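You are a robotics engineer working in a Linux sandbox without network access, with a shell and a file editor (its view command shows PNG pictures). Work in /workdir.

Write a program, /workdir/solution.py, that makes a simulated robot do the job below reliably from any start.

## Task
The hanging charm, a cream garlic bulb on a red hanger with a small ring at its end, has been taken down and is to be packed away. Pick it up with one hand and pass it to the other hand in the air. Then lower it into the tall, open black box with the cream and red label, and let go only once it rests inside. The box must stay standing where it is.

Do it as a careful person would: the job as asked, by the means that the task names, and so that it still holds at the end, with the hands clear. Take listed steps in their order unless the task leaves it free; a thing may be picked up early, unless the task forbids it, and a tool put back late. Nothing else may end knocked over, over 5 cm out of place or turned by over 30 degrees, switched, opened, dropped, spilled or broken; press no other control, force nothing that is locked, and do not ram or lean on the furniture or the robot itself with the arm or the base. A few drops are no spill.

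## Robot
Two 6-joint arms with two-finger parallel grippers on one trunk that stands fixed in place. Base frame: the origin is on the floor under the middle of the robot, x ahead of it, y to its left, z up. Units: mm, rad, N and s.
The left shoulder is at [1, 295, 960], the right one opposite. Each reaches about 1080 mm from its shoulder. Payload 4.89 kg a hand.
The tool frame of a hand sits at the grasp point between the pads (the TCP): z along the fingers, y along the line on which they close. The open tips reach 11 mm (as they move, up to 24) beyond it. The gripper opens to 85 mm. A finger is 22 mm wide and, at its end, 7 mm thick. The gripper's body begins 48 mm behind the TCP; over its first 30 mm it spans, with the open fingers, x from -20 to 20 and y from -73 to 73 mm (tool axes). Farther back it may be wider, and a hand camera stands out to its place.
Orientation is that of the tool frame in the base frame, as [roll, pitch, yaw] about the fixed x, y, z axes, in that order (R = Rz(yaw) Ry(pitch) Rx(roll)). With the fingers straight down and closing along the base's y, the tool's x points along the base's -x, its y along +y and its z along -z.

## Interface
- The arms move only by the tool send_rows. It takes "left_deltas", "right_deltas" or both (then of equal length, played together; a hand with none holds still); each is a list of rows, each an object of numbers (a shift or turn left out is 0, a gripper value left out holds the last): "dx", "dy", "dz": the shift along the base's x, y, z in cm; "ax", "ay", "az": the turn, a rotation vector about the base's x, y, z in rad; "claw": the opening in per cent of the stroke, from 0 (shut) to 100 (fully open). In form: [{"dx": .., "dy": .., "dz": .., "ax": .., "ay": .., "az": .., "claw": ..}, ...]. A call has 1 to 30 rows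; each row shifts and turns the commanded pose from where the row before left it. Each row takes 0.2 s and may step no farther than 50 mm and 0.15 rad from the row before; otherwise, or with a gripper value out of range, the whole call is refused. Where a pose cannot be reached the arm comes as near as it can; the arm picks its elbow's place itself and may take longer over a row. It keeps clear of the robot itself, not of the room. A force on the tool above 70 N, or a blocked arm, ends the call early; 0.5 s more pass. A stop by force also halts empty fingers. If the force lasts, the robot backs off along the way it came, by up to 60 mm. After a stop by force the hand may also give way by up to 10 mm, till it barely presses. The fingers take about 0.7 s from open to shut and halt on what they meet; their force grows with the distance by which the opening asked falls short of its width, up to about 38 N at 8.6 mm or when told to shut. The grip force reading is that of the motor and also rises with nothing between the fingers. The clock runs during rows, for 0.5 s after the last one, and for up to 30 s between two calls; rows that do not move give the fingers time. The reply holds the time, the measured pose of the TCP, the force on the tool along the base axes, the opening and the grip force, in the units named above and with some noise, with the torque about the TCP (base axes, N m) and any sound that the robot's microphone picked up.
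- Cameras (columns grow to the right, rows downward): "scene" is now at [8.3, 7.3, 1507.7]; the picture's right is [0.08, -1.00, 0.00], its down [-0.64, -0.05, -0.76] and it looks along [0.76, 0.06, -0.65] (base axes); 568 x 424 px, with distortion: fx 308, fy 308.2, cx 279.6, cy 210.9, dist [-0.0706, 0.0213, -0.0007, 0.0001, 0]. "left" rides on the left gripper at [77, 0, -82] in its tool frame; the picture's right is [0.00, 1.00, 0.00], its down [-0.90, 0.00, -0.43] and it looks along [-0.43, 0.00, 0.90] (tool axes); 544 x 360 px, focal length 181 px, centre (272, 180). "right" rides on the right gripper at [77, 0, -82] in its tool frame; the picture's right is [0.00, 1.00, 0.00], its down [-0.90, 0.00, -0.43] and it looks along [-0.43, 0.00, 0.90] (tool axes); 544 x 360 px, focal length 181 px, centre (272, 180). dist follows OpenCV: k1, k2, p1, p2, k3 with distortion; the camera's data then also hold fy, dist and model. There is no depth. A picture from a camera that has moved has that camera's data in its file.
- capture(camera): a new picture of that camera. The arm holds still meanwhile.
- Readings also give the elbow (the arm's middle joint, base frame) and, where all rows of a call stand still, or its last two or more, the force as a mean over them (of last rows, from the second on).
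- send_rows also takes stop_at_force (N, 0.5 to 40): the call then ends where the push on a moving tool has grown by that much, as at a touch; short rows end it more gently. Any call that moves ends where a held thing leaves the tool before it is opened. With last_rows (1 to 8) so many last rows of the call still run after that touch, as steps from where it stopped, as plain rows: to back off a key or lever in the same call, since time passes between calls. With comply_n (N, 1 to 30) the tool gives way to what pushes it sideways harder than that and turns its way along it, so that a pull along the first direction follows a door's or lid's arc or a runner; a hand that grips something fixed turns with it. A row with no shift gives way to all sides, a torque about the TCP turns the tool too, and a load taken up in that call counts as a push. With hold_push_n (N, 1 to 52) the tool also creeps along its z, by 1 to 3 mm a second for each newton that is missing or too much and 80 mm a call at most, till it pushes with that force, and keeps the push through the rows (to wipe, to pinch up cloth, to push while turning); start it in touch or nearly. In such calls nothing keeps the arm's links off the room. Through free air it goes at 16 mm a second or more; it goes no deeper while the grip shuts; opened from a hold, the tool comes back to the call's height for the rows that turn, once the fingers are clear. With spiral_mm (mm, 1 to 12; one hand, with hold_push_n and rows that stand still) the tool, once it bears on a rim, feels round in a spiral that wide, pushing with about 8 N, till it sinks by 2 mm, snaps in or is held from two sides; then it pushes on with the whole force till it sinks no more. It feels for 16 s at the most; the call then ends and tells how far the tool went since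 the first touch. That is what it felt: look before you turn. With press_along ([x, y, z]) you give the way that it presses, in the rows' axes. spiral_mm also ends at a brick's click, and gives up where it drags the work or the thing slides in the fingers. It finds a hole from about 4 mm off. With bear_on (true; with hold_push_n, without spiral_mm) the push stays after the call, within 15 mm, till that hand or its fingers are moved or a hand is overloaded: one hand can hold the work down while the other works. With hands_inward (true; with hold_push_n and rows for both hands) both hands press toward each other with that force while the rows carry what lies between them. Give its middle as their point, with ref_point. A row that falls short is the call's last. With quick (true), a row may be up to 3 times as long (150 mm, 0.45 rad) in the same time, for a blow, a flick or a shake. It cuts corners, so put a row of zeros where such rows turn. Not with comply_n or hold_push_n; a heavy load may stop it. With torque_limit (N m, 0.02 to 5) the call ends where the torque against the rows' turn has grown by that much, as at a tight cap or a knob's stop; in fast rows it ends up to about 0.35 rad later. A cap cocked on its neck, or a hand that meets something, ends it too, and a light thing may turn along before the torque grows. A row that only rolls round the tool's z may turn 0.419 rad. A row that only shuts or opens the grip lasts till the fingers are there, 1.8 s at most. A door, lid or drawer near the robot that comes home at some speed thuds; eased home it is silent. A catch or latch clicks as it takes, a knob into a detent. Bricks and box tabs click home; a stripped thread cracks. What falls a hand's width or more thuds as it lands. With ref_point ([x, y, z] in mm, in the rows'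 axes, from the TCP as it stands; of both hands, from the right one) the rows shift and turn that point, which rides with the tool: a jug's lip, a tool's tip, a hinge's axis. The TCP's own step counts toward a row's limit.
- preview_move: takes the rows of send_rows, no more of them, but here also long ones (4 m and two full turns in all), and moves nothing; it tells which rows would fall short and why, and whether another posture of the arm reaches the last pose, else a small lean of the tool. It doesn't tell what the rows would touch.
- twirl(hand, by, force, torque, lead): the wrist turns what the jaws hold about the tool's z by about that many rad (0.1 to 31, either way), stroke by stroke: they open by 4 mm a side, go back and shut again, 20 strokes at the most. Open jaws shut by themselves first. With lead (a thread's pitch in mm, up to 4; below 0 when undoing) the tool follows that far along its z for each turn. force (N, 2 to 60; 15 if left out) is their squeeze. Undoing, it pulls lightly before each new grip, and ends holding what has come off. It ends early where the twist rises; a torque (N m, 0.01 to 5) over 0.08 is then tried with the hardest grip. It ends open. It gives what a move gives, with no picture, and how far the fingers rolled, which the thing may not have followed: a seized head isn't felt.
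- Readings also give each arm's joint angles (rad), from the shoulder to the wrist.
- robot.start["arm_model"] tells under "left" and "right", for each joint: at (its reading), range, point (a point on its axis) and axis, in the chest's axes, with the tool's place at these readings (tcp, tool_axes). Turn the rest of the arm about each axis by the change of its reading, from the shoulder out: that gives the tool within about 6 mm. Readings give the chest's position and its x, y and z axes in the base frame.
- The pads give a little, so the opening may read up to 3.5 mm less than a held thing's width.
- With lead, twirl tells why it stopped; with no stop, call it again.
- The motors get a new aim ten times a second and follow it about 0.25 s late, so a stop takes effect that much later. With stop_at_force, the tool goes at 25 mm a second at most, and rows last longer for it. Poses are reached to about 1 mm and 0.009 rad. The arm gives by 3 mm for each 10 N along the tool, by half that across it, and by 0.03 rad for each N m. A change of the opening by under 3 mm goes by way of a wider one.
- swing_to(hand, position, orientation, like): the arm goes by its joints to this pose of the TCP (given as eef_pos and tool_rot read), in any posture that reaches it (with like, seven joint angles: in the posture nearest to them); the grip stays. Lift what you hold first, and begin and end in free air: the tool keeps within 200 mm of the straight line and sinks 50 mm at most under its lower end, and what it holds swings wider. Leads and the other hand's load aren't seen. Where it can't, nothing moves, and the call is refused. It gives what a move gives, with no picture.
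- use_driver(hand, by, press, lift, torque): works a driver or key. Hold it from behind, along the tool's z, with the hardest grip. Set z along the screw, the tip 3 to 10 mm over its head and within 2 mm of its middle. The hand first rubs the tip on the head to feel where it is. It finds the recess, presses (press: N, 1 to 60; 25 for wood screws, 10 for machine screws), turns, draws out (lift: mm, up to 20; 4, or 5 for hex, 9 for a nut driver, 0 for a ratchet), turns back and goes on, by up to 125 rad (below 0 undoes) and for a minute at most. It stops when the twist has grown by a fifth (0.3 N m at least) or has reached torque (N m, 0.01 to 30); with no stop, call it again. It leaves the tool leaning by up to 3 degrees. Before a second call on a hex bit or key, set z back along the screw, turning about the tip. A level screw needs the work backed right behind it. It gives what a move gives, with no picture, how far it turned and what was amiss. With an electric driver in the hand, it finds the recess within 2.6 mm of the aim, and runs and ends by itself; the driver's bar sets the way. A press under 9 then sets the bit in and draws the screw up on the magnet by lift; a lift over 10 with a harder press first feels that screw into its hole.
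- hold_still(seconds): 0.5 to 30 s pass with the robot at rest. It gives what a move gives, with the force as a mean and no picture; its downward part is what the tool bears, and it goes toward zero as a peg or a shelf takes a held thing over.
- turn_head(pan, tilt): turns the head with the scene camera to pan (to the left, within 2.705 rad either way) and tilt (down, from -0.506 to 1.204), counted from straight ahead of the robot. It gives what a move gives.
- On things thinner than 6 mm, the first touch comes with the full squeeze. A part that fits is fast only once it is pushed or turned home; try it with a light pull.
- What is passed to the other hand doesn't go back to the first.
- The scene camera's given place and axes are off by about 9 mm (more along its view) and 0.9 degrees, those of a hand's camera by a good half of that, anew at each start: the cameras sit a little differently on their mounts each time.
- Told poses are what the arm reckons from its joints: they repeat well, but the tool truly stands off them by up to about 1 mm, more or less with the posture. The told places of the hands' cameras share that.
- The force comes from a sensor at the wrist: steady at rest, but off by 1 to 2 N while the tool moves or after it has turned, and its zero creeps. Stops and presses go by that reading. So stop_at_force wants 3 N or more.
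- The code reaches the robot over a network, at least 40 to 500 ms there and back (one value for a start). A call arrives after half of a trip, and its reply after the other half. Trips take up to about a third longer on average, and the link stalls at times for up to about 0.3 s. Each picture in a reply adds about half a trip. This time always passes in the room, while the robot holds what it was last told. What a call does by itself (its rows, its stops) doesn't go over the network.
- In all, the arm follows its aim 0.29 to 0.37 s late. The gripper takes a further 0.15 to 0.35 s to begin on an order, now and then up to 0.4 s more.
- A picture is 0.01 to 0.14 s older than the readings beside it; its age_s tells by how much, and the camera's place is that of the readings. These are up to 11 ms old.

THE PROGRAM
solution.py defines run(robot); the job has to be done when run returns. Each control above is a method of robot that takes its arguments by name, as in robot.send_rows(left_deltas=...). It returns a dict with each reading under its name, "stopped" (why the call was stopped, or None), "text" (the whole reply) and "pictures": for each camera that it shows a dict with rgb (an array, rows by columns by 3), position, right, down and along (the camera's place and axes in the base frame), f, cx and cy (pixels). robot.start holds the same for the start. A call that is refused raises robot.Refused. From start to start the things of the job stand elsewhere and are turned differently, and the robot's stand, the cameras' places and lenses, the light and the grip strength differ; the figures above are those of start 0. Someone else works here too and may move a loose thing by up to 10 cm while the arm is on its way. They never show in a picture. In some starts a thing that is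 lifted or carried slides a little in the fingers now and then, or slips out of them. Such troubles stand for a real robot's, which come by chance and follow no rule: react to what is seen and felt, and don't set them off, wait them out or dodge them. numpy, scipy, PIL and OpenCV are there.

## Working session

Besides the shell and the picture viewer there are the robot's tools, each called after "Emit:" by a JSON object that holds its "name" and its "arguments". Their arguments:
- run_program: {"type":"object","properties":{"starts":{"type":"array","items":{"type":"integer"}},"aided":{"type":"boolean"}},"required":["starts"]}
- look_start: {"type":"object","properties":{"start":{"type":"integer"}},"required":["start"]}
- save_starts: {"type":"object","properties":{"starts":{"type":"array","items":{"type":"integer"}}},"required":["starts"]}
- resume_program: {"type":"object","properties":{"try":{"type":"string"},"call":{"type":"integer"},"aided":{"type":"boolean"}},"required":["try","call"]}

Start 0 reads:
time: 0.0
left_eef_pos: [366.2, 126.4, 1311.3]
left_tool_rot: [3.142, -0.002, -3.14]
left_wrist_force: [0.0, 0.0, 0.0]
left_moment: [0.0, 0.0, 0.0]
left_width: 85.2
left_finger_force: 0.1
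left_joint angles: [0.442, -0.117, 0.0, 1.236, 1.117, 1.569, 0.443]
left_elbow: [12.1, 435.3, 1381.8]
right_eef_pos: [358.1, -149.5, 1296.2]
right_tool_rot: [3.14, 0.002, 3.141]
right_wrist_force: [0.0, 0.0, 0.0]
right_moment: [0.0, 0.0, 0.0]
right_width: 85.2
right_finger_force: 0.1
right_joint angles: [0.396, -0.187, 0.0, 1.335, 1.15, 1.569, 0.396]
right_elbow: [-14.9, -444.0, 1378.1]
chest position: [-0.0, -0.0, 960.0]
chest axes: [[1.0, 0.0, 0.0], [0.0, 1.0, 0.0], [0.0, 0.0, 1.0]]
head pan, tilt: [0.077, 0.703]
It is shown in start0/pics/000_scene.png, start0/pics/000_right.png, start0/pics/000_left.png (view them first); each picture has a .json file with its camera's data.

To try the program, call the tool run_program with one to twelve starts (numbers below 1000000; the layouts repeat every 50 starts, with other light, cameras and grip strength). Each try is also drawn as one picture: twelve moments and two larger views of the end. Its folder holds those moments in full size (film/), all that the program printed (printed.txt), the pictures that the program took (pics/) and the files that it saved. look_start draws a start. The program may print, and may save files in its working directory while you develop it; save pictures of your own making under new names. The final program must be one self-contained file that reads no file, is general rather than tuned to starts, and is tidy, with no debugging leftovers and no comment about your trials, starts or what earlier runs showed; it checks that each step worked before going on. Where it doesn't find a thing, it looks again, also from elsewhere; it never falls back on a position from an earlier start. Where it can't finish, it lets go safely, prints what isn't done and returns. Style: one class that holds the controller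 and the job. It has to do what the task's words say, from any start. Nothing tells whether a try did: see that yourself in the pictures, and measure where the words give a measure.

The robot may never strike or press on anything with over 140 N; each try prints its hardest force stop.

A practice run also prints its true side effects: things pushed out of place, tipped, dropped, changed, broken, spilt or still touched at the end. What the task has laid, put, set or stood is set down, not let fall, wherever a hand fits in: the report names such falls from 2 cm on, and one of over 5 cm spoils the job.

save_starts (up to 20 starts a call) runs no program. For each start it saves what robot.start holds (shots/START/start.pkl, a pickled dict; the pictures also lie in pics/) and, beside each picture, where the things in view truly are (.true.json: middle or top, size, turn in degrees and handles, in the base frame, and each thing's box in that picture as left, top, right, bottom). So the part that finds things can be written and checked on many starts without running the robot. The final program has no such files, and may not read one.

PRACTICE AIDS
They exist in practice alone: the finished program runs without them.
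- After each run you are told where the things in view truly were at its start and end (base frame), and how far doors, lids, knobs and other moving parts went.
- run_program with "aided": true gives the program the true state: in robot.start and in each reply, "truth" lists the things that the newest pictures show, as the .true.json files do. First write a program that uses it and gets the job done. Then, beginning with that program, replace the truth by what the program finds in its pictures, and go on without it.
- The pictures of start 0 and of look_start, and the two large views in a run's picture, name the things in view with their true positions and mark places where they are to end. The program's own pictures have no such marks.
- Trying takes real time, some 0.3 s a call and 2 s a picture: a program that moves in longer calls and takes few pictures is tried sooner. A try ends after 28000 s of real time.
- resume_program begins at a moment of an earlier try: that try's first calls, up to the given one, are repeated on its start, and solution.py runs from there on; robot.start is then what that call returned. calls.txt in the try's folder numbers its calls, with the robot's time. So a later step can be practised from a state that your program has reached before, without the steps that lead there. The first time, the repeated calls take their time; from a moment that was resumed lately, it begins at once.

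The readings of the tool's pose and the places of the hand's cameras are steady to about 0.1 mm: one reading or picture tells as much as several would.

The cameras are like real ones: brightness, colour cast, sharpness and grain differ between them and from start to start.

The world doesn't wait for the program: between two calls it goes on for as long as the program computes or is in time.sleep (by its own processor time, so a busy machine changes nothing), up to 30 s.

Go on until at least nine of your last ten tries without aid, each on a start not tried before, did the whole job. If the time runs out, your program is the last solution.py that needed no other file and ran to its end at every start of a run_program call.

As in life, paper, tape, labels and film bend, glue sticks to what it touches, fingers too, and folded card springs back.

```bash
cd /workdir; ls -laR . | head -50; cat start0/pics/*.json; nproc; free -g; python3 -c "import cv2, numpy, scipy; print(cv2.__version__, numpy.__version__, scipy.__version__)"; pip list 2>/dev/null
```

```text
.:
total 16
drwxr-xr-x  4 agent agent 4096 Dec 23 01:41 .
drwxr-xr-x 22 root  root  4096 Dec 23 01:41 ..
drwxr-xr-x  2 agent agent 4096 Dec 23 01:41 pics
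drwxr-xr-x  3 agent agent 4096 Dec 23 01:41 start0

./pics:
total 8
drwxr-xr-x 2 agent agent 4096 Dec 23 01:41 .
drwxr-xr-x 4 agent agent 4096 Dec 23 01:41 ..

./start0:
total 12
drwxr-xr-x 3 agent agent 4096 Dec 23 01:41 .
drwxr-xr-x 4 agent agent 4096 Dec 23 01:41 ..
drwxr-xr-x 2 agent agent 4096 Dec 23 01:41 pics

./start0/pics:
total 884
drwxr-xr-x 2 agent agent   4096 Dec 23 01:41 .
drwxr-xr-x 3 agent agent   4096 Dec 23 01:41 ..
-rw-r--r-- 1 agent agent    188 Jan  1  1970 000_left.json
-rw-r--r-- 1 agent agent 243807 Jan  1  1970 000_left.png
-rw-r--r-- 1 agent agent    194 Jan  1  1970 000_right.json
-rw-r--r-- 1 agent agent 233269 Jan  1  1970 000_right.png
-rw-r--r-- 1 agent agent    266 Jan  1  1970 000_scene.json
-rw-r--r-- 1 agent agent 403572 Jan  1  1970 000_scene.png
{"position": [289.6, 126.0, 1393.8], "right": [-0.0015, 1.0, 0.0], "down": [0.903, 0.0014, 0.4296], "along": [0.4296, 0.0007, -0.903], "f": 180.7, "cx": 272.0, "cy": 180.0, "age_s": 0.121}{"position": [280.7, -150.6, 1377.1], "right": [0.0001, 1.0, 0.0024], "down": [0.9016, -0.0012, 0.4325], "along": [0.4325, 0.0021, -0.9016], "f": 180.7, "cx": 272.0, "cy": 180.0, "age_s": 0.106}{"position": [8.3, 7.3, 1507.7], "right": [0.0774, -0.997, 0.0], "down": [-0.6444, -0.05, -0.763], "along": [0.7607, 0.059, -0.6464], "f": 308.0, "cx": 279.6, "cy": 210.9, "fy": 308.2, "dist": [-0.0706, 0.0213, -0.0007, 0.0001, 0], "model": "radial", "age_s": 0.101}2
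               total        used        free      shared  buff/cache   available
Mem:               3           0           3           0           0           3
Swap:              0           0           0
4.12.0 2.3.5 1.16.1
```

View /workdir/start0/pics/000_scene.png

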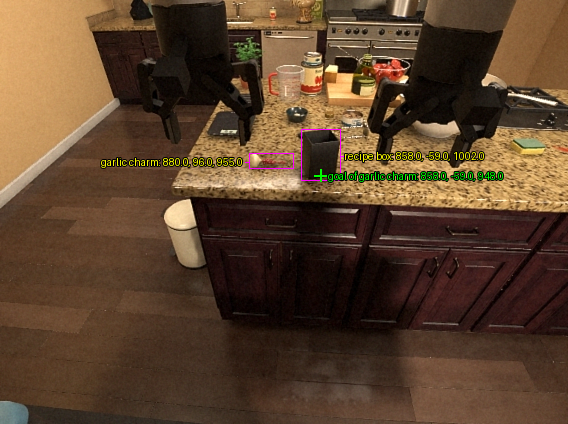

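View /workdir/start0/pics/000_left.png

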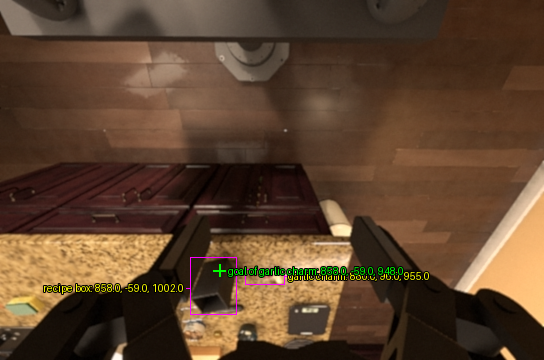

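View /workdir/start0/pics/000_right.png

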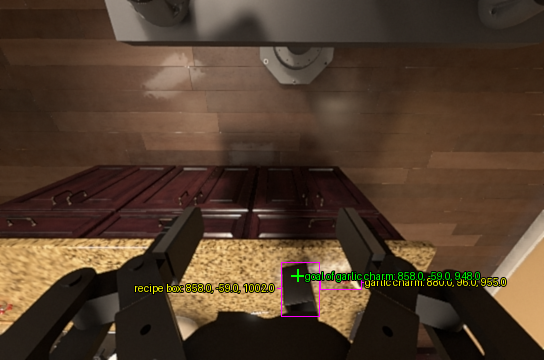

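Emit:
{"name": "save_starts", "arguments": {"starts": [0,1,2,3,4,5,6,7,8,9,10,11,12,13,14,15,16,17,18,19]}}

```text
shots/0: start.pkl, pics/000_scene.true.json, pics/000_right.true.json, pics/000_left.true.json
shots/1: start.pkl, pics/000_scene.true.json, pics/000_right.true.json, pics/000_left.true.json
shots/2: start.pkl, pics/000_scene.true.json, pics/000_right.true.json, pics/000_left.true.json
shots/3: start.pkl, pics/000_scene.true.json, pics/000_right.true.json, pics/000_left.true.json
shots/4: start.pkl, pics/000_scene.true.json, pics/000_right.true.json, pics/000_left.true.json
shots/5: start.pkl, pics/000_scene.true.json, pics/000_right.true.json, pics/000_left.true.json
shots/6: start.pkl, pics/000_scene.true.json, pics/000_right.true.json, pics/000_left.true.json
shots/7: start.pkl, pics/000_scene.true.json, pics/000_right.true.json, pics/000_left.true.json
shots/8: start.pkl, pics/000_scene.true.json, pics/000_right.true.json, pics/000_left.true.json
shots/9: start.pkl, pics/000_scene.true.json, pics/000_right.true.json, pics/000_left.true.json
shots/10: start.pkl, pics/000_scene.true.json, pics/000_right.true.json, pics/000_left.true.json
shots/11: start.pkl, pics/000_scene.true.json, pics/000_right.true.json, pics/000_left.true.json
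shots/12: start.pkl, pics/000_scene.true.json, pics/000_right.true.json, pics/000_left.true.json
shots/13: start.pkl, pics/000_scene.true.json, pics/000_right.true.json, pics/000_left.true.json
shots/14: start.pkl, pics/000_scene.true.json, pics/000_right.true.json, pics/000_left.true.json
shots/15: start.pkl, pics/000_scene.true.json, pics/000_right.true.json, pics/000_left.true.json
shots/16: start.pkl, pics/000_scene.true.json, pics/000_right.true.json, pics/000_left.true.json
shots/17: start.pkl, pics/000_scene.true.json, pics/000_right.true.json, pics/000_left.true.json
shots/18: start.pkl, pics/000_scene.true.json, pics/000_right.true.json, pics/000_left.true.json
shots/19: start.pkl, pics/000_scene.true.json, pics/000_right.true.json, pics/000_left.true.json
```

```bash
cd /workdir; ls shots/0/pics; cat shots/0/pics/000_scene.true.json; echo; python3 -c "
import pickle,pprint
s=pickle.load(open('shots/0/start.pkl','rb'))
for k,v in s.items():
    if k=='pictures':
        for c,p in v.items(): print(c,{a:(b if a!='rgb' else b.shape) for a,b in p.items()})
    else: print(k, end=': '); pprint.pprint(v,width=200)
"
```

```text
000_left.json
000_left.png
000_left.true.json
000_right.json
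000_right.png
000_right.true.json
000_scene.json
000_scene.png
000_scene.true.json
{"time_s": 0.0, "things": [{"name": "garlic charm", "centre": [880.0, 96.0, 955.0], "size": [46.0, 46.0, 142.0], "yaw": -167.0, "tilt": 96, "foot_top_z": [915.0, 994.0], "box": [249, 153, 293, 168]}, {"name": "recipe box", "centre": [858.0, -59.0, 1002.0], "size": [85.0, 90.0, 125.0], "yaw": 17.0, "tilt": 0, "foot_top_z": [940.0, 1065.0], "box": [301, 129, 340, 180]}]}
stopped: None
text: ('time: 0.0\n'
 'left_eef_pos: [366.2, 126.4, 1311.3]\n'
 'left_tool_rot: [3.142, -0.002, -3.14]\n'
 'left_wrist_force: [0.0, 0.0, 0.0]\n'
 'left_moment: [0.0, 0.0, 0.0]\n'
 'left_width: 85.2\n'
 'left_finger_force: 0.1\n'
 'left_joint angles: [0.442, -0.117, 0.0, 1.236, 1.117, 1.569, 0.443]\n'
 'left_elbow: [12.1, 435.3, 1381.8]\n'
 'right_eef_pos: [358.1, -149.5, 1296.2]\n'
 'right_tool_rot: [3.14, 0.002, 3.141]\n'
 'right_wrist_force: [0.0, 0.0, 0.0]\n'
 'right_moment: [0.0, 0.0, 0.0]\n'
 'right_width: 85.2\n'
 'right_finger_force: 0.1\n'
 'right_joint angles: [0.396, -0.187, 0.0, 1.335, 1.15, 1.569, 0.396]\n'
 'right_elbow: [-14.9, -444.0, 1378.1]\n'
 'chest position: [-0.0, -0.0, 960.0]\n'
 'chest axes: [[1.0, 0.0, 0.0], [0.0, 1.0, 0.0], [0.0, 0.0, 1.0]]\n'
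 'head pan, tilt: [0.077, 0.703]')
time: 0.0
left_eef_pos: [366.2, 126.4, 1311.3]
left_tool_rot: [3.142, -0.002, -3.14]
left_wrist_force: [0.0, 0.0, 0.0]
left_moment: [0.0, 0.0, 0.0]
left_width: 85.2
left_finger_force: 0.1
left_joint angles: [0.442, -0.117, 0.0, 1.236, 1.117, 1.569, 0.443]
left_elbow: [12.1, 435.3, 1381.8]
right_eef_pos: [358.1, -149.5, 1296.2]
right_tool_rot: [3.14, 0.002, 3.141]
right_wrist_force: [0.0, 0.0, 0.0]
right_moment: [0.0, 0.0, 0.0]
right_width: 85.2
right_finger_force: 0.1
right_joint angles: [0.396, -0.187, 0.0, 1.335, 1.15, 1.569, 0.396]
right_elbow: [-14.9, -444.0, 1378.1]
chest position: [-0.0, -0.0, 960.0]
chest axes: [[1.0, 0.0, 0.0], [0.0, 1.0, 0.0], [0.0, 0.0, 1.0]]
head pan, tilt: [0.077, 0.703]
scene {'position': array([   8.3,    7.3, 1507.7]), 'right': array([ 0.0774, -0.997 ,  0.    ]), 'down': array([-0.6444, -0.05  , -0.763 ]), 'along': array([ 0.7607,  0.059 , -0.6464]), 'f': 308.0, 'cx': 279.6, 'cy': 210.9, 'fy': 308.2, 'dist': array([-0.0706,  0.0213, -0.0007,  0.0001,  0.    ]), 'model': 'radial', 'age_s': 0.101, 'rgb': (424, 568, 3)}
right {'position': array([ 280.7, -150.6, 1377.1]), 'right': array([1.0e-04, 1.0e+00, 2.4e-03]), 'down': array([ 0.9016, -0.0012,  0.4325]), 'along': array([ 0.4325,  0.0021, -0.9016]), 'f': 180.7, 'cx': 272.0, 'cy': 180.0, 'age_s': 0.106, 'rgb': (360, 544, 3)}
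left {'position': array([ 289.6,  126. , 1393.8]), 'right': array([-0.0015,  1.    ,  0.    ]), 'down': array([0.903 , 0.0014, 0.4296]), 'along': array([ 4.296e-01,  7.000e-04, -9.030e-01]), 'f': 180.7, 'cx': 272.0, 'cy': 180.0, 'age_s': 0.121, 'rgb': (360, 544, 3)}
arm_model: {'left': {'at': [0.44227, -0.11676, 0.0, 1.23499, 1.11614, 1.56957, 0.44349],
          'axis': [[0.0, 0.0, -1.0], [0.428, 0.9038, 0.0], [0.0, 0.0, 0.0], [0.428, 0.9038, 0.0], [-0.428, -0.9038, 0.0], [0.9038, -0.428, -0.002], [0.0023, 0.0002, 1.0]],
          'point': [[60.0, 420.0, 0.0], [0.9, 295.3, 0.0], [0.9, 295.3, 0.0], [12.2, 434.9, 422.1], [330.8, 284.0, 593.6], [276.5, 169.2, 593.6], [366.6, 126.4, 493.4]],
          'range': [[-2.96706, 2.96706], [-1.65806, 1.95477], [0.0, 0.0], [0.03491, 2.86234], [-1.15192, 4.76475], [-2.96706, 2.96706], [-3.05433, 3.05433]],
          'slides': [False, False, False, False, False, False, False],
          'tcp': [366.3, 126.4, 351.3],
          'tool_axes': [[-1.0, -0.0013, 0.0023], [-0.0013, 1.0, -0.0002], [-0.0023, -0.0002, -1.0]]},
 'right': {'at': [0.39619, -0.18605, 0.0, 1.335, 1.15104, 1.56905, 0.39636],
           'axis': [[0.0, 0.0, 1.0], [-0.3859, 0.9225, 0.0], [0.0, 0.0, 0.0], [-0.3859, 0.9225, 0.0], [0.3859, -0.9225, 0.0], [-0.9225, -0.3859, -0.0019], [0.0011, 0.0024, -1.0]],
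           'point': [[60.0, -420.0, 0.0], [6.7, -292.7, 0.0], [6.7, -292.7, 0.0], [-15.2, -443.9, 417.7], [314.7, -305.9, 578.1], [265.7, -188.7, 578.1], [358.1, -149.9, 478.3]],
           'range': [[-2.96706, 2.96706], [-1.65806, 1.95477], [0.0, 0.0], [0.03491, 2.86234], [-1.15192, 4.76475], [-2.96706, 2.96706], [-3.05433, 3.05433]],
           'slides': [False, False, False, False, False, False, False],
           'tcp': [358.2, -149.5, 336.3],
           'tool_axes': [[-1.0, 0.0002, -0.0011], [0.0002, 1.0, 0.0024], [0.0011, 0.0024, -1.0]]}}
```

```bash
cd /workdir; for i in $(seq 0 19); do python3 -c "
import json,pickle
s=pickle.load(open('shots/$i/start.pkl','rb'))
print($i, s['chest position'] if 'chest position' in s else '', s['left_eef_pos'], s['right_eef_pos'], s.get('head pan, tilt'), s['pictures']['scene']['position'])
t=json.load(open('shots/$i/pics/000_scene.true.json'))
print('   ',t)
"; done
```

```text
0 [-0.0, -0.0, 960.0] [366.2, 126.4, 1311.3] [358.1, -149.5, 1296.2] [0.077, 0.703] [   8.3    7.3 1507.7]
    {'time_s': 0.0, 'things': [{'name': 'garlic charm', 'centre': [880.0, 96.0, 955.0], 'size': [46.0, 46.0, 142.0], 'yaw': -167.0, 'tilt': 96, 'foot_top_z': [915.0, 994.0], 'box': [249, 153, 293, 168]}, {'name': 'recipe box', 'centre': [858.0, -59.0, 1002.0], 'size': [85.0, 90.0, 125.0], 'yaw': 17.0, 'tilt': 0, 'foot_top_z': [940.0, 1065.0], 'box': [301, 129, 340, 180]}]}
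1 [0.1, -0.0, 960.0] [362.5, 138.4, 1320.7] [391.0, -267.8, 1281.5] [-0.187, 0.674] [   8.2  -17.9 1510.4]
    {'time_s': 0.0, 'things': [{'name': 'garlic charm', 'centre': [880.0, 96.0, 955.0], 'size': [46.0, 46.0, 142.0], 'yaw': -167.0, 'tilt': 96, 'foot_top_z': [915.0, 994.0], 'box': [189, 184, 229, 197]}, {'name': 'recipe box', 'centre': [815.0, -233.0, 1002.0], 'size': [85.0, 90.0, 125.0], 'yaw': -30.0, 'tilt': 0, 'foot_top_z': [940.0, 1065.0], 'box': [286, 156, 318, 201]}]}
2 [0.0, 0.2, 959.9] [366.1, 129.2, 1255.9] [366.0, -128.7, 1256.9] [0.122, 0.396] [  17.7   12.7 1538.3]
    {'time_s': 0.0, 'things': [{'name': 'garlic charm', 'centre': [830.0, 96.0, 955.0], 'size': [46.0, 46.0, 142.0], 'yaw': -167.0, 'tilt': 96, 'foot_top_z': [915.0, 994.0], 'box': [264, 268, 300, 276]}, {'name': 'recipe box', 'centre': [842.0, -81.0, 1002.0], 'size': [85.0, 90.0, 125.0], 'yaw': 97.0, 'tilt': 0, 'foot_top_z': [940.0, 1065.0], 'box': [316, 240, 347, 284]}]}
3 [-0.0, -0.1, 960.0] [358.2, 150.5, 1305.3] [441.2, -174.0, 1256.0] [-0.115, 0.749] [   5.8  -10.7 1503.4]
    {'time_s': 0.0, 'things': [{'name': 'garlic charm', 'centre': [880.0, 96.0, 955.0], 'size': [46.0, 46.0, 142.0], 'yaw': -167.0, 'tilt': 96, 'foot_top_z': [915.0, 994.0], 'box': [216, 166, 250, 177]}, {'name': 'recipe box', 'centre': [833.0, -68.0, 1002.0], 'size': [85.0, 90.0, 125.0], 'yaw': -151.0, 'tilt': 0, 'foot_top_z': [940.0, 1065.0], 'box': [256, 142, 288, 185]}]}
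4 [0.0, 0.1, 960.1] [338.6, 191.3, 1326.6] [367.7, -124.2, 1292.0] [0.26, 0.714] [   4.9   24.2 1506.6]
    {'time_s': 0.0, 'things': [{'name': 'garlic charm', 'centre': [880.0, 146.0, 955.0], 'size': [46.0, 46.0, 142.0], 'yaw': -167.0, 'tilt': 96, 'foot_top_z': [915.0, 994.0], 'box': [287, 163, 324, 178]}, {'name': 'recipe box', 'centre': [879.0, 2.0, 1002.0], 'size': [85.0, 90.0, 125.0], 'yaw': 64.0, 'tilt': 0, 'foot_top_z': [940.0, 1065.0], 'box': [327, 144, 365, 190]}]}
5 [0.1, -0.1, 959.9] [442.9, 170.3, 1255.7] [357.3, -150.7, 1288.8] [-0.106, 0.581] [  13.1  -10.6 1519.5]
    {'time_s': 0.0, 'things': [{'name': 'garlic charm', 'centre': [880.0, 46.0, 955.0], 'size': [46.0, 46.0, 142.0], 'yaw': -167.0, 'tilt': 96, 'foot_top_z': [915.0, 994.0], 'box': [223, 212, 258, 223]}, {'name': 'recipe box', 'centre': [907.0, -120.0, 1002.0], 'size': [85.0, 90.0, 125.0], 'yaw': -2.0, 'tilt': 0, 'foot_top_z': [940.0, 1065.0], 'box': [268, 182, 293, 220]}]}
6 [0.1, -0.1, 960.1] [370.7, 115.6, 1255.9] [327.3, -207.3, 1320.3] [0.143, 0.452] [  16.3   14.7 1532.6]
    {'time_s': 0.0, 'things': [{'name': 'garlic charm', 'centre': [880.0, 96.0, 955.0], 'size': [46.0, 46.0, 142.0], 'yaw': -167.0, 'tilt': 96, 'foot_top_z': [915.0, 994.0], 'box': [297, 241, 312, 247]}, {'name': 'recipe box', 'centre': [913.0, -273.0, 1002.0], 'size': [85.0, 90.0, 125.0], 'yaw': 132.0, 'tilt': 0, 'foot_top_z': [940.0, 1065.0], 'box': [369, 214, 407, 257]}]}
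7 [0.1, -0.1, 960.1] [412.2, 537.5, 1256.3] [416.3, -374.4, 1255.8] [-0.019, 0.63] [  11.7   -1.9 1514.6]
    {'time_s': 0.0, 'things': [{'name': 'garlic charm', 'centre': [880.0, 46.0, 955.0], 'size': [46.0, 46.0, 142.0], 'yaw': -167.0, 'tilt': 96, 'foot_top_z': [915.0, 994.0], 'box': [239, 185, 281, 199]}, {'name': 'recipe box', 'centre': [805.0, -362.0, 1002.0], 'size': [85.0, 90.0, 125.0], 'yaw': -113.0, 'tilt': 0, 'foot_top_z': [940.0, 1065.0], 'box': [373, 164, 413, 219]}]}
8 [-0.0, -0.0, 959.9] [434.6, 190.5, 1256.0] [359.4, -144.9, 1294.4] [0.152, 0.534] [  14.    15.2 1524.2]
    {'time_s': 0.0, 'things': [{'name': 'garlic charm', 'centre': [930.0, 146.0, 955.0], 'size': [46.0, 46.0, 142.0], 'yaw': -167.0, 'tilt': 96, 'foot_top_z': [915.0, 994.0], 'box': [264, 204, 299, 216]}, {'name': 'recipe box', 'centre': [840.0, -82.0, 1002.0], 'size': [85.0, 90.0, 125.0], 'yaw': 165.0, 'tilt': 0, 'foot_top_z': [940.0, 1065.0], 'box': [326, 194, 361, 242]}]}
9 [0.0, 0.1, 960.0] [415.9, 229.0, 1278.5] [425.1, -208.4, 1255.9] [0.099, 0.433] [  17.3   10.3 1534.7]
    {'time_s': 0.0, 'things': [{'name': 'garlic charm', 'centre': [880.0, 146.0, 955.0], 'size': [46.0, 46.0, 142.0], 'yaw': -167.0, 'tilt': 96, 'foot_top_z': [915.0, 994.0], 'box': [242, 247, 282, 261]}, {'name': 'recipe box', 'centre': [783.0, -89.0, 1002.0], 'size': [85.0, 90.0, 125.0], 'yaw': -78.0, 'tilt': 0, 'foot_top_z': [940.0, 1065.0], 'box': [315, 240, 353, 291]}]}
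10 [0.0, -0.1, 960.2] [380.4, 77.3, 1284.8] [331.4, -200.0, 1324.2] [-0.01, 0.55] [ 1.4700e+01 -1.0000e+00  1.5226e+03]
    {'time_s': 0.0, 'things': [{'name': 'garlic charm', 'centre': [880.0, 46.0, 955.0], 'size': [46.0, 46.0, 142.0], 'yaw': -167.0, 'tilt': 96, 'foot_top_z': [915.0, 994.0], 'box': [246, 211, 282, 223]}, {'name': 'recipe box', 'centre': [865.0, -227.0, 1002.0], 'size': [85.0, 90.0, 125.0], 'yaw': 156.0, 'tilt': 0, 'foot_top_z': [940.0, 1065.0], 'box': [321, 186, 353, 230]}]}
11 [-0.1, 0.1, 959.9] [521.4, 637.1, 1256.1] [453.4, -329.9, 1255.7] [0.108, 0.735] [   6.5   10.  1504.5]
    {'time_s': 0.0, 'things': [{'name': 'garlic charm', 'centre': [880.0, 96.0, 955.0], 'size': [46.0, 46.0, 142.0], 'yaw': -167.0, 'tilt': 96, 'foot_top_z': [915.0, 994.0], 'box': [261, 156, 298, 169]}, {'name': 'recipe box', 'centre': [903.0, -312.0, 1002.0], 'size': [85.0, 90.0, 125.0], 'yaw': -76.0, 'tilt': 0, 'foot_top_z': [940.0, 1065.0], 'box': [368, 137, 410, 179]}]}
12 [0.0, -0.1, 960.0] [374.8, 100.6, 1299.2] [465.8, -312.0, 1256.0] [-0.244, 0.581] [  10.7  -24.2 1519.5]
    {'time_s': 0.0, 'things': [{'name': 'garlic charm', 'centre': [880.0, 96.0, 955.0], 'size': [46.0, 46.0, 142.0], 'yaw': -167.0, 'tilt': 96, 'foot_top_z': [915.0, 994.0], 'box': [185, 216, 218, 226]}, {'name': 'recipe box', 'centre': [873.0, -254.0, 1002.0], 'size': [85.0, 90.0, 125.0], 'yaw': -180.0, 'tilt': 0, 'foot_top_z': [940.0, 1065.0], 'box': [268, 183, 293, 219]}]}
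13 [0.1, -0.0, 960.1] [349.7, 168.6, 1328.3] [365.3, -131.9, 1292.9] [0.136, 0.726] [   6.6   12.8 1505.4]
    {'time_s': 0.0, 'things': [{'name': 'garlic charm', 'centre': [930.0, 96.0, 955.0], 'size': [46.0, 46.0, 142.0], 'yaw': -167.0, 'tilt': 96, 'foot_top_z': [915.0, 994.0], 'box': [277, 156, 312, 168]}, {'name': 'recipe box', 'centre': [918.0, -82.0, 1002.0], 'size': [85.0, 90.0, 125.0], 'yaw': 79.0, 'tilt': 0, 'foot_top_z': [940.0, 1065.0], 'box': [325, 136, 355, 179]}]}
14 [-0.1, -0.1, 959.9] [514.3, 639.0, 1255.2] [485.9, -279.3, 1255.7] [-0.12, 0.726] [   6.9  -11.3 1505.5]
    {'time_s': 0.0, 'things': [{'name': 'garlic charm', 'centre': [930.0, 46.0, 955.0], 'size': [46.0, 46.0, 142.0], 'yaw': -167.0, 'tilt': 96, 'foot_top_z': [915.0, 994.0], 'box': [225, 157, 259, 169]}, {'name': 'recipe box', 'centre': [855.0, -293.0, 1002.0], 'size': [85.0, 90.0, 125.0], 'yaw': -59.0, 'tilt': 0, 'foot_top_z': [940.0, 1065.0], 'box': [311, 136, 348, 180]}]}
15 [-0.0, 0.1, 960.0] [430.2, 199.7, 1255.9] [348.5, -170.4, 1316.6] [-0.106, 0.449] [  16.9  -11.  1532.9]
    {'time_s': 0.0, 'things': [{'name': 'garlic charm', 'centre': [930.0, 146.0, 955.0], 'size': [46.0, 46.0, 142.0], 'yaw': -167.0, 'tilt': 96, 'foot_top_z': [915.0, 994.0], 'box': [177, 243, 222, 257]}, {'name': 'recipe box', 'centre': [838.0, -131.0, 1002.0], 'size': [85.0, 90.0, 125.0], 'yaw': -92.0, 'tilt': 0, 'foot_top_z': [940.0, 1065.0], 'box': [273, 223, 304, 274]}]}
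16 [-0.0, -0.0, 960.1] [373.2, 104.7, 1320.7] [336.7, -192.8, 1352.6] [-0.049, 0.663] [  10.2   -4.7 1511.4]
    {'time_s': 0.0, 'things': [{'name': 'garlic charm', 'centre': [880.0, 146.0, 955.0], 'size': [46.0, 46.0, 142.0], 'yaw': -167.0, 'tilt': 96, 'foot_top_z': [915.0, 994.0], 'box': [222, 181, 256, 193]}, {'name': 'recipe box', 'centre': [868.0, -215.0, 1002.0], 'size': [85.0, 90.0, 125.0], 'yaw': 164.0, 'tilt': 0, 'foot_top_z': [940.0, 1065.0], 'box': [312, 157, 339, 195]}]}
17 [-0.0, -0.1, 960.0] [366.0, 129.8, 1256.2] [336.9, -191.2, 1298.2] [-0.222, 0.492] [  13.9  -22.5 1528.4]
    {'time_s': 0.0, 'things': [{'name': 'garlic charm', 'centre': [930.0, 46.0, 955.0], 'size': [46.0, 46.0, 142.0], 'yaw': -167.0, 'tilt': 96, 'foot_top_z': [915.0, 994.0], 'box': [180, 228, 222, 241]}, {'name': 'recipe box', 'centre': [865.0, -106.0, 1002.0], 'size': [85.0, 90.0, 125.0], 'yaw': -19.0, 'tilt': 0, 'foot_top_z': [940.0, 1065.0], 'box': [230, 203, 263, 250]}]}
18 [0.1, 0.0, 960.1] [368.5, 121.6, 1291.6] [458.1, -322.4, 1256.0] [-0.045, 0.707] [   8.3   -4.2 1507.2]
    {'time_s': 0.0, 'things': [{'name': 'garlic charm', 'centre': [880.0, 96.0, 955.0], 'size': [46.0, 46.0, 142.0], 'yaw': -167.0, 'tilt': 96, 'foot_top_z': [915.0, 994.0], 'box': [212, 159, 254, 174]}, {'name': 'recipe box', 'centre': [788.0, -221.0, 1002.0], 'size': [85.0, 90.0, 125.0], 'yaw': 22.0, 'tilt': 0, 'foot_top_z': [940.0, 1065.0], 'box': [312, 141, 356, 195]}]}
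19 [-0.0, -0.1, 960.1] [376.0, 602.7, 1256.1] [411.9, -234.9, 1279.8] [0.051, 0.476] [  16.7    5.2 1530.2]
    {'time_s': 0.0, 'things': [{'name': 'garlic charm', 'centre': [880.0, 146.0, 955.0], 'size': [46.0, 46.0, 142.0], 'yaw': -167.0, 'tilt': 96, 'foot_top_z': [915.0, 994.0], 'box': [230, 236, 270, 248]}, {'name': 'recipe box', 'centre': [785.0, -177.0, 1002.0], 'size': [85.0, 90.0, 125.0], 'yaw': 45.0, 'tilt': 0, 'foot_top_z': [940.0, 1065.0], 'box': [326, 224, 369, 277]}]}
```

```bash
cd /workdir; mkdir -p dev view; cat > dev/mont.py <<'E'
import sys,cv2,numpy as np
def mont(ims,cols,out,labels=None):
    h=max(i.shape[0] for i in ims); w=max(i.shape[1] for i in ims)
    rows=(len(ims)+cols-1)//cols
    M=np.zeros((rows*h,cols*w,3),np.uint8)
    for k,i in enumerate(ims):
        if i.ndim==2: i=np.dstack([i]*3)
        i=i.copy()
        if labels: cv2.putText(i,str(labels[k]),(3,14),0,0.5,(0,255,0),1)
        M[k//cols*h:k//cols*h+i.shape[0],k%cols*w:k%cols*w+i.shape[1]]=i
    cv2.imwrite(out,M)
if __name__=='__main__':
    mont([cv2.imread(f) for f in sys.argv[3:]],int(sys.argv[2]),sys.argv[1],[f[-28:] for f in sys.argv[3:]])
E
python3 dev/mont.py view/m1.png 3 shots/{1,2,3,4,5,6,7,8,9}/pics/000_scene.png
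python3 - <<'E'
import sys; sys.path.insert(0,'dev')
from mont import *
import json
ims=[]
for i in range(20):
    im=cv2.imread(f'shots/{i}/pics/000_scene.png'); t=json.load(open(f'shots/{i}/pics/000_scene.true.json'))['things']
    b=t[0]['box']; x=b[0]-20;y=b[1]-45
    ims.append(cv2.resize(im[y:y+100,x:x+200],None,fx=2.4,fy=2.4,interpolation=cv2.INTER_CUBIC))
mont(ims,4,'view/m2.png',list(range(20)))
E
```

```text
(no output)
```

View /workdir/view/m1.png

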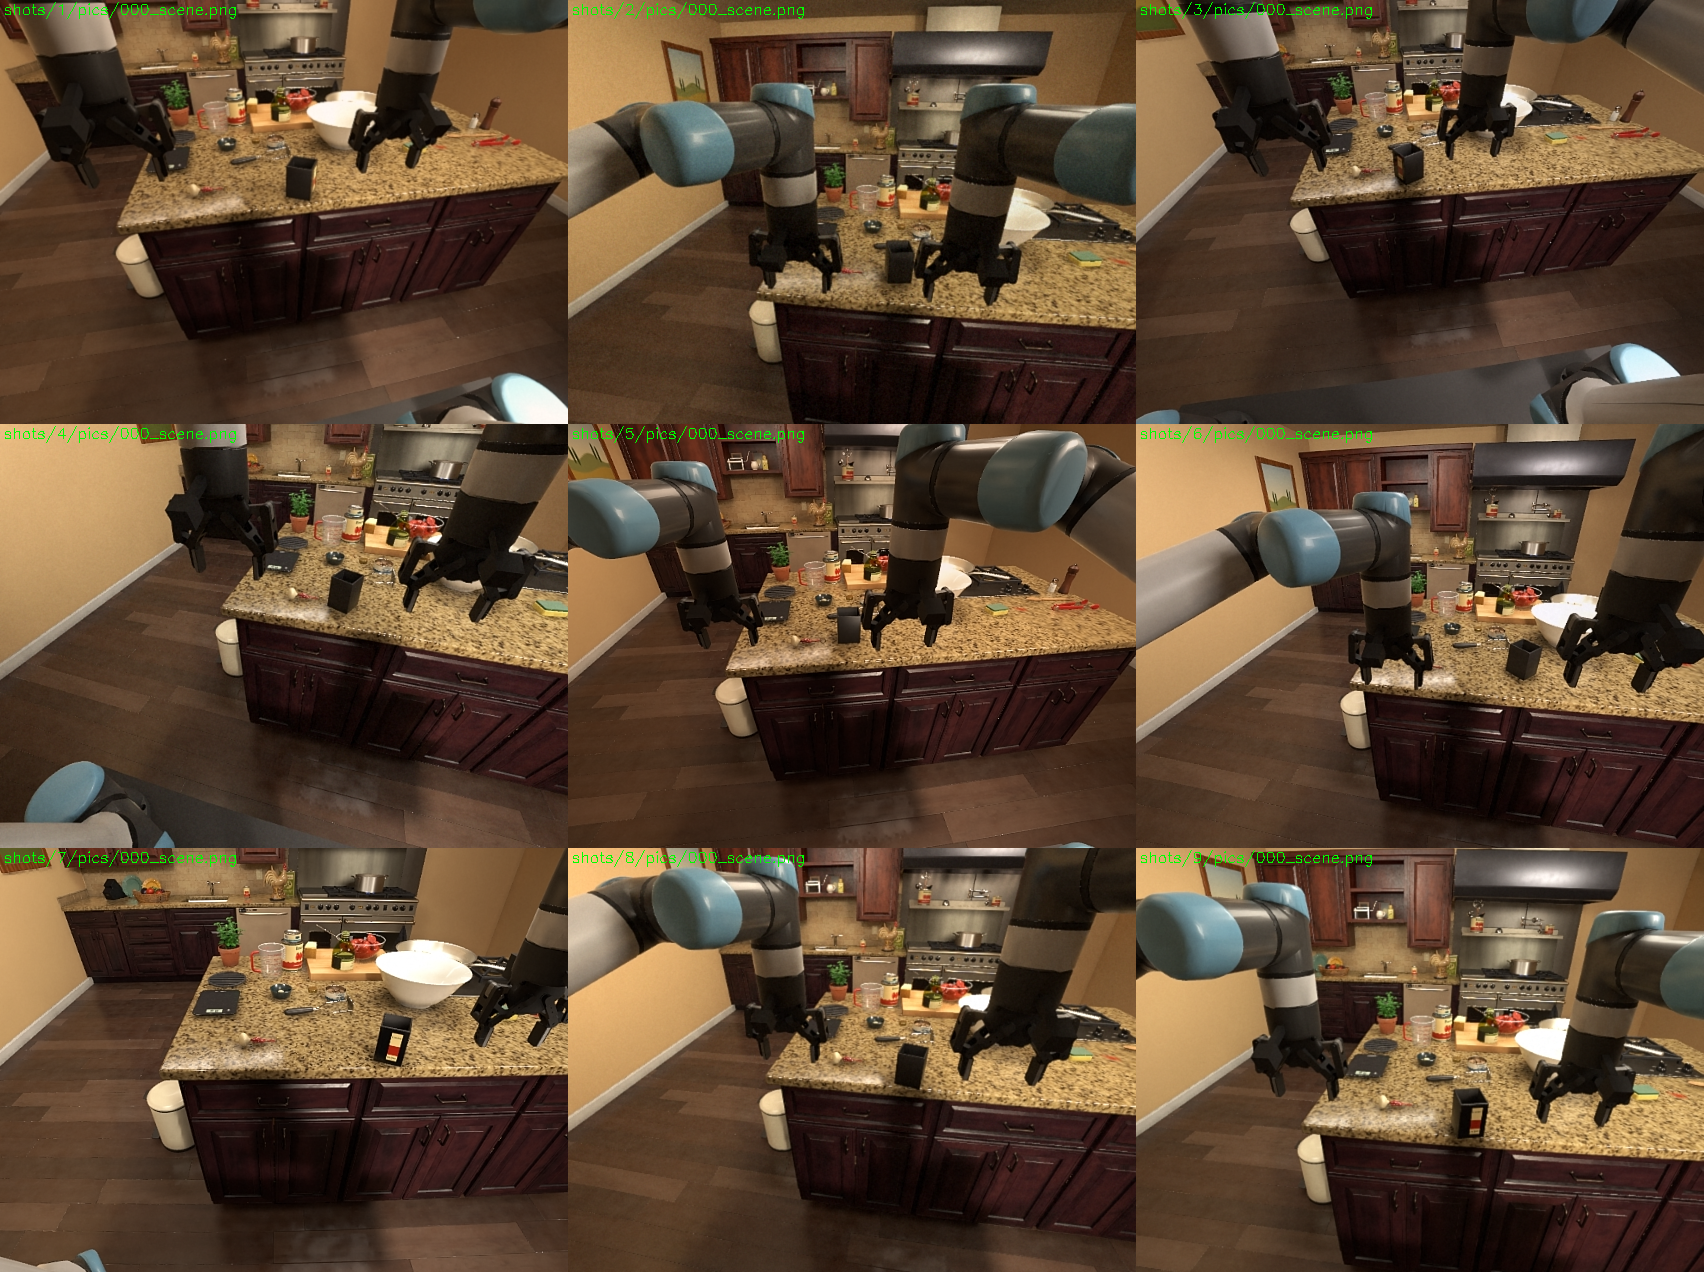

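View /workdir/view/m2.png

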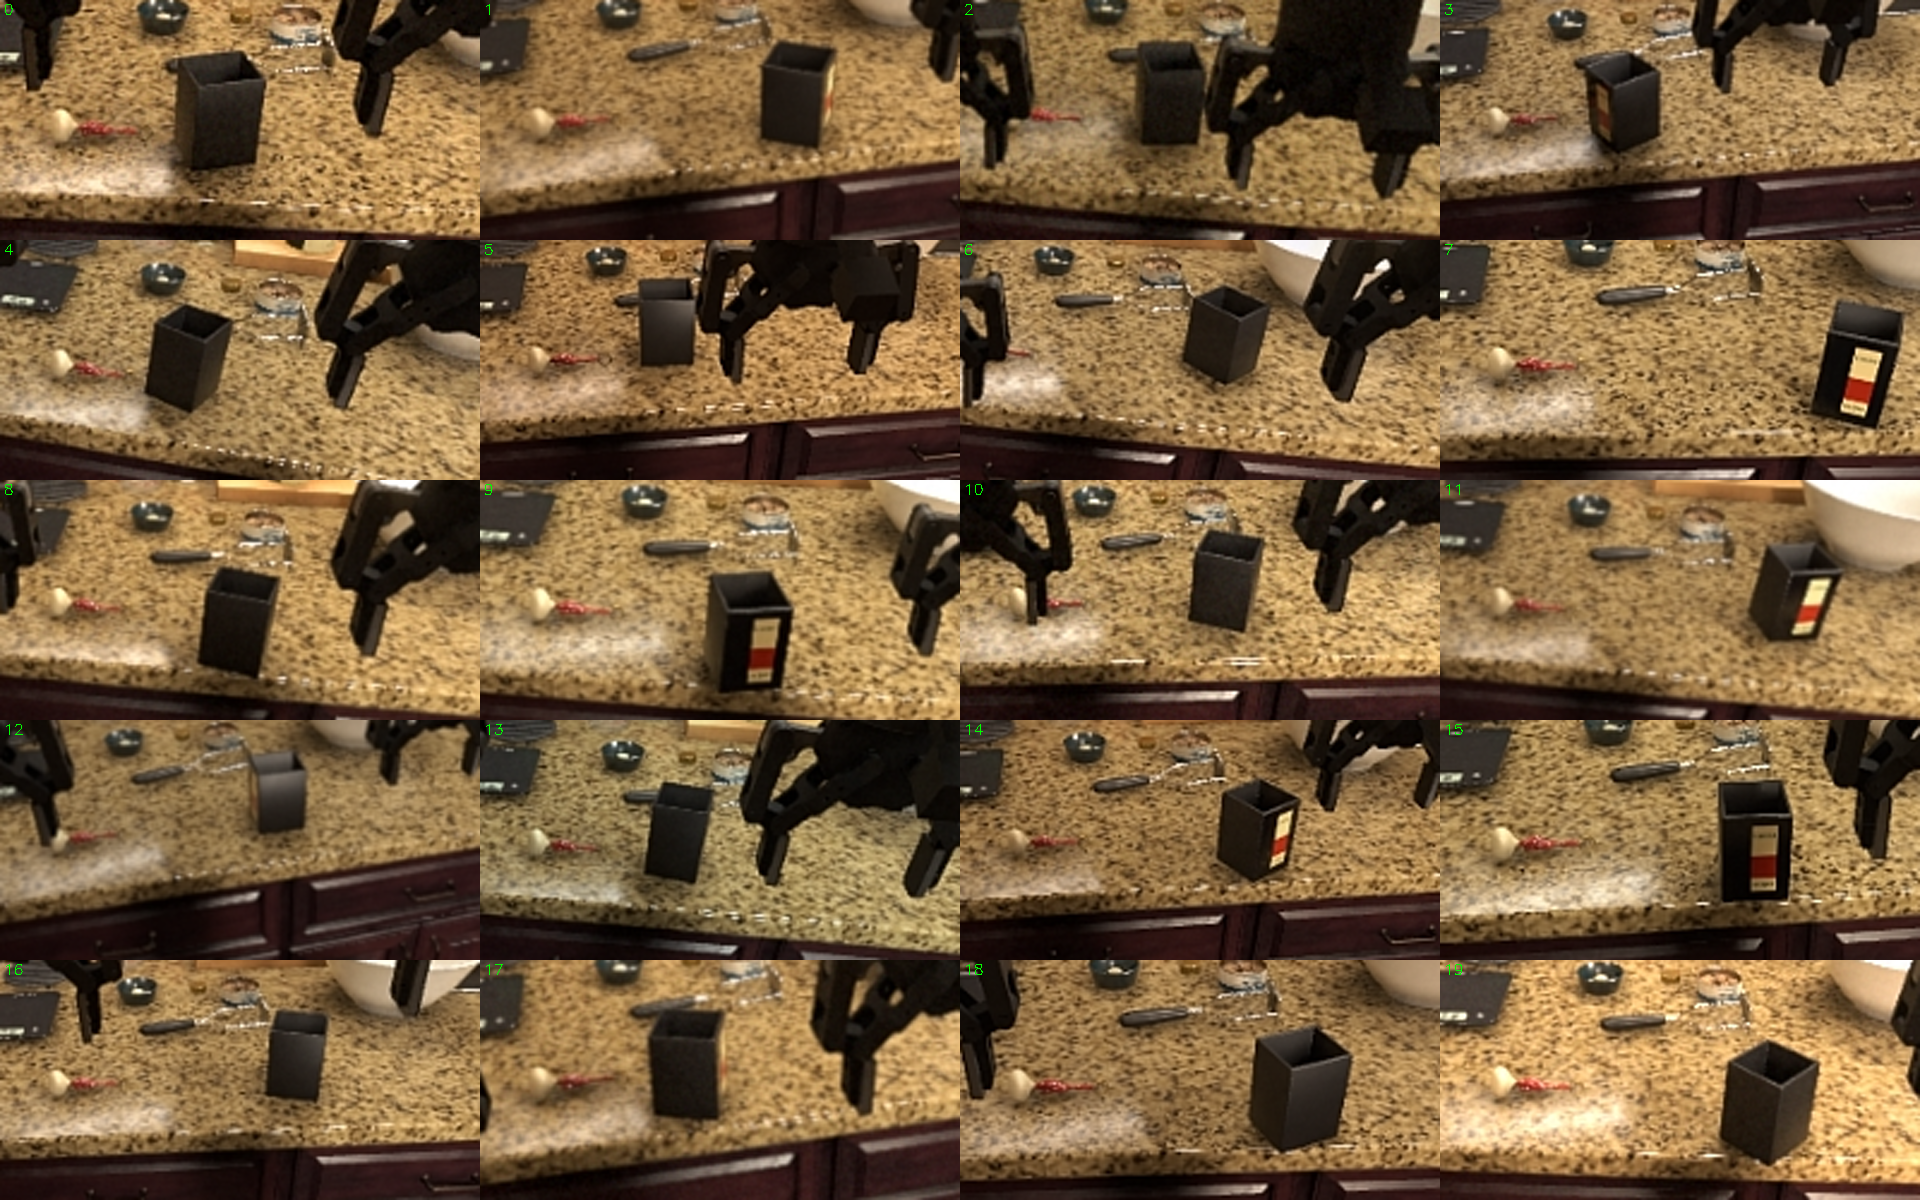

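```bash
cd /workdir; cat > dev/kin.py <<'E'
import numpy as np, pickle
from scipy.spatial.transform import Rotation as Rot
def rot(axis,a):
    return Rot.from_rotvec(np.asarray(axis,float)/np.linalg.norm(axis)*a).as_matrix()
def rod(w,a):
    K=np.array([[0,-w[2],w[1]],[w[2],0,-w[0]],[-w[1],w[0],0]])
    return np.eye(3)+np.sin(a)*K+(1-np.cos(a))*K@K
class Arm:
    def __init__(s,start,hand):
        m=start['arm_model'][hand]; C=np.array(start['chest axes']).T; c=np.array(start['chest position'])
        s.idx=[i for i,a in enumerate(m['axis']) if np.linalg.norm(a)>.5]
        s.q0=np.array(m['at'])[s.idx]; s.ax=np.array(m['axis'])[s.idx]@C.T; s.ax/=np.linalg.norm(s.ax,axis=1)[:,None]
        s.pt=np.array(m['point'])[s.idx]@C.T+c; s.rng=np.array(m['range'])[s.idx]
        s.p0=C@m['tcp']+c; s.R0=C@np.array(m['tool_axes']).T
    def fk(s,q):
        R=np.eye(3);t=np.zeros(3);A=[];P=[]
        for w,p,d in zip(s.ax,s.pt,q-s.q0):
            A.append(R@w);P.append(R@p+t)
            Q=rod(w,d); t=t+R@(p-Q@p); R=R@Q
        return R@s.p0+t,R@s.R0,np.array(A),np.array(P)
    def ik(s,p,R,q,n=40):
        q=q.copy()
        for i in range(n):
            pp,RR,A,P=s.fk(q)
            e=np.r_[(p-pp)/300,Rot.from_matrix(R@RR.T).as_rotvec()]
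            if np.linalg.norm(e)<1e-4: return q,True
            J=np.vstack([np.cross(A,pp-P).T/300,A.T])
            d=J.T@np.linalg.solve(J@J.T+1e-4*np.eye(6),e)
            q+=d*min(1,0.4/np.abs(d).max())
        return q,False
if __name__=='__main__':
    st=pickle.load(open('shots/0/start.pkl','rb'))
    for h in('left','right'):
        a=Arm(st,h)
        for k in (1,7,11):
            s2=pickle.load(open(f'shots/{k}/start.pkl','rb'))
            q=np.array(s2[h+'_joint angles'])[a.idx]
            p,R,_,_=a.fk(q); print(h,q,p.round(1),s2[h+'_eef_pos'],Rot.from_matrix(R).as_euler('xyz').round(3),s2[h+'_tool_rot'])
        p,R,A,P=a.fk(np.zeros(6)); print(p.round(1),R.round(3),A.round(3),P.round(1),sep='\n')
E
python3 dev/kin.py
```

```text
left [ 0.419 -0.134  1.223  1.091  1.571  0.419] [ 362.7  138.6 1321. ] [362.5, 138.4, 1320.7] [-3.141e+00  2.000e-03 -3.142e+00] [3.142, 0.002, -3.141]
left [-0.693 -0.295  1.524  1.23   1.571 -0.693] [ 411.8  538.  1256.1] [412.2, 537.5, 1256.3] [ 3.141e+00  1.000e-03 -3.142e+00] [-3.142, 0.002, 3.14]
left [-0.705  0.04   1.237  1.278  1.571 -0.705] [ 521.9  637.1 1256.3] [521.4, 637.1, 1256.1] [ 3.141e+00  1.000e-03 -3.142e+00] [3.142, 0.0, 3.141]
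[ 159.9   43.9 1777. ]
[[-1.  0.  0.]
 [-0.  0. -1.]
 [-0. -1. -0.]]
[[ 0.  0. -1.]
 [-0.  1.  0.]
 [-0.  1.  0.]
 [ 0. -1.  0.]
 [ 1.  0.  0.]
 [-0.  1.  0.]]
[[  60.   420.   960. ]
 [  60.   282.   960. ]
 [  59.9  413.  1385. ]
 [  59.8  413.  1777. ]
 [  59.9  286.  1777. ]
 [ 159.9  186.  1777. ]]
right [ 0.054 -0.288  1.45   1.164  1.571  0.056] [ 391.7 -267.9 1281.4] [391.0, -267.8, 1281.5] [-3.142e+00  2.000e-03  3.140e+00] [3.141, 0.002, -3.141]
right [-0.255 -0.321  1.541  1.218  1.571 -0.255] [ 416.5 -374.5 1255.7] [416.3, -374.4, 1255.8] [ 3.141e+00 -2.000e-03  3.142e+00] [3.141, -0.002, 3.141]
right [-0.113 -0.218  1.47   1.253  1.571 -0.113] [ 453.2 -329.8 1255.8] [453.4, -329.9, 1255.7] [-3.141e+00  1.000e-03  3.142e+00] [-3.141, 0.0, 3.141]
[ 160.1  -44.  1777. ]
[[-1.  0.  0.]
 [ 0. -0.  1.]
 [ 0.  1.  0.]]
[[ 0.  0.  1.]
 [-0.  1.  0.]
 [-0.  1.  0.]
 [ 0. -1. -0.]
 [-1. -0.  0.]
 [ 0.  1.  0.]]
[[  60.  -420.   960. ]
 [  60.  -282.   960. ]
 [  60.  -413.  1385. ]
 [  60.1 -413.  1776.9]
 [  60.1 -286.  1776.9]
 [ 160.2 -186.  1776.9]]
```

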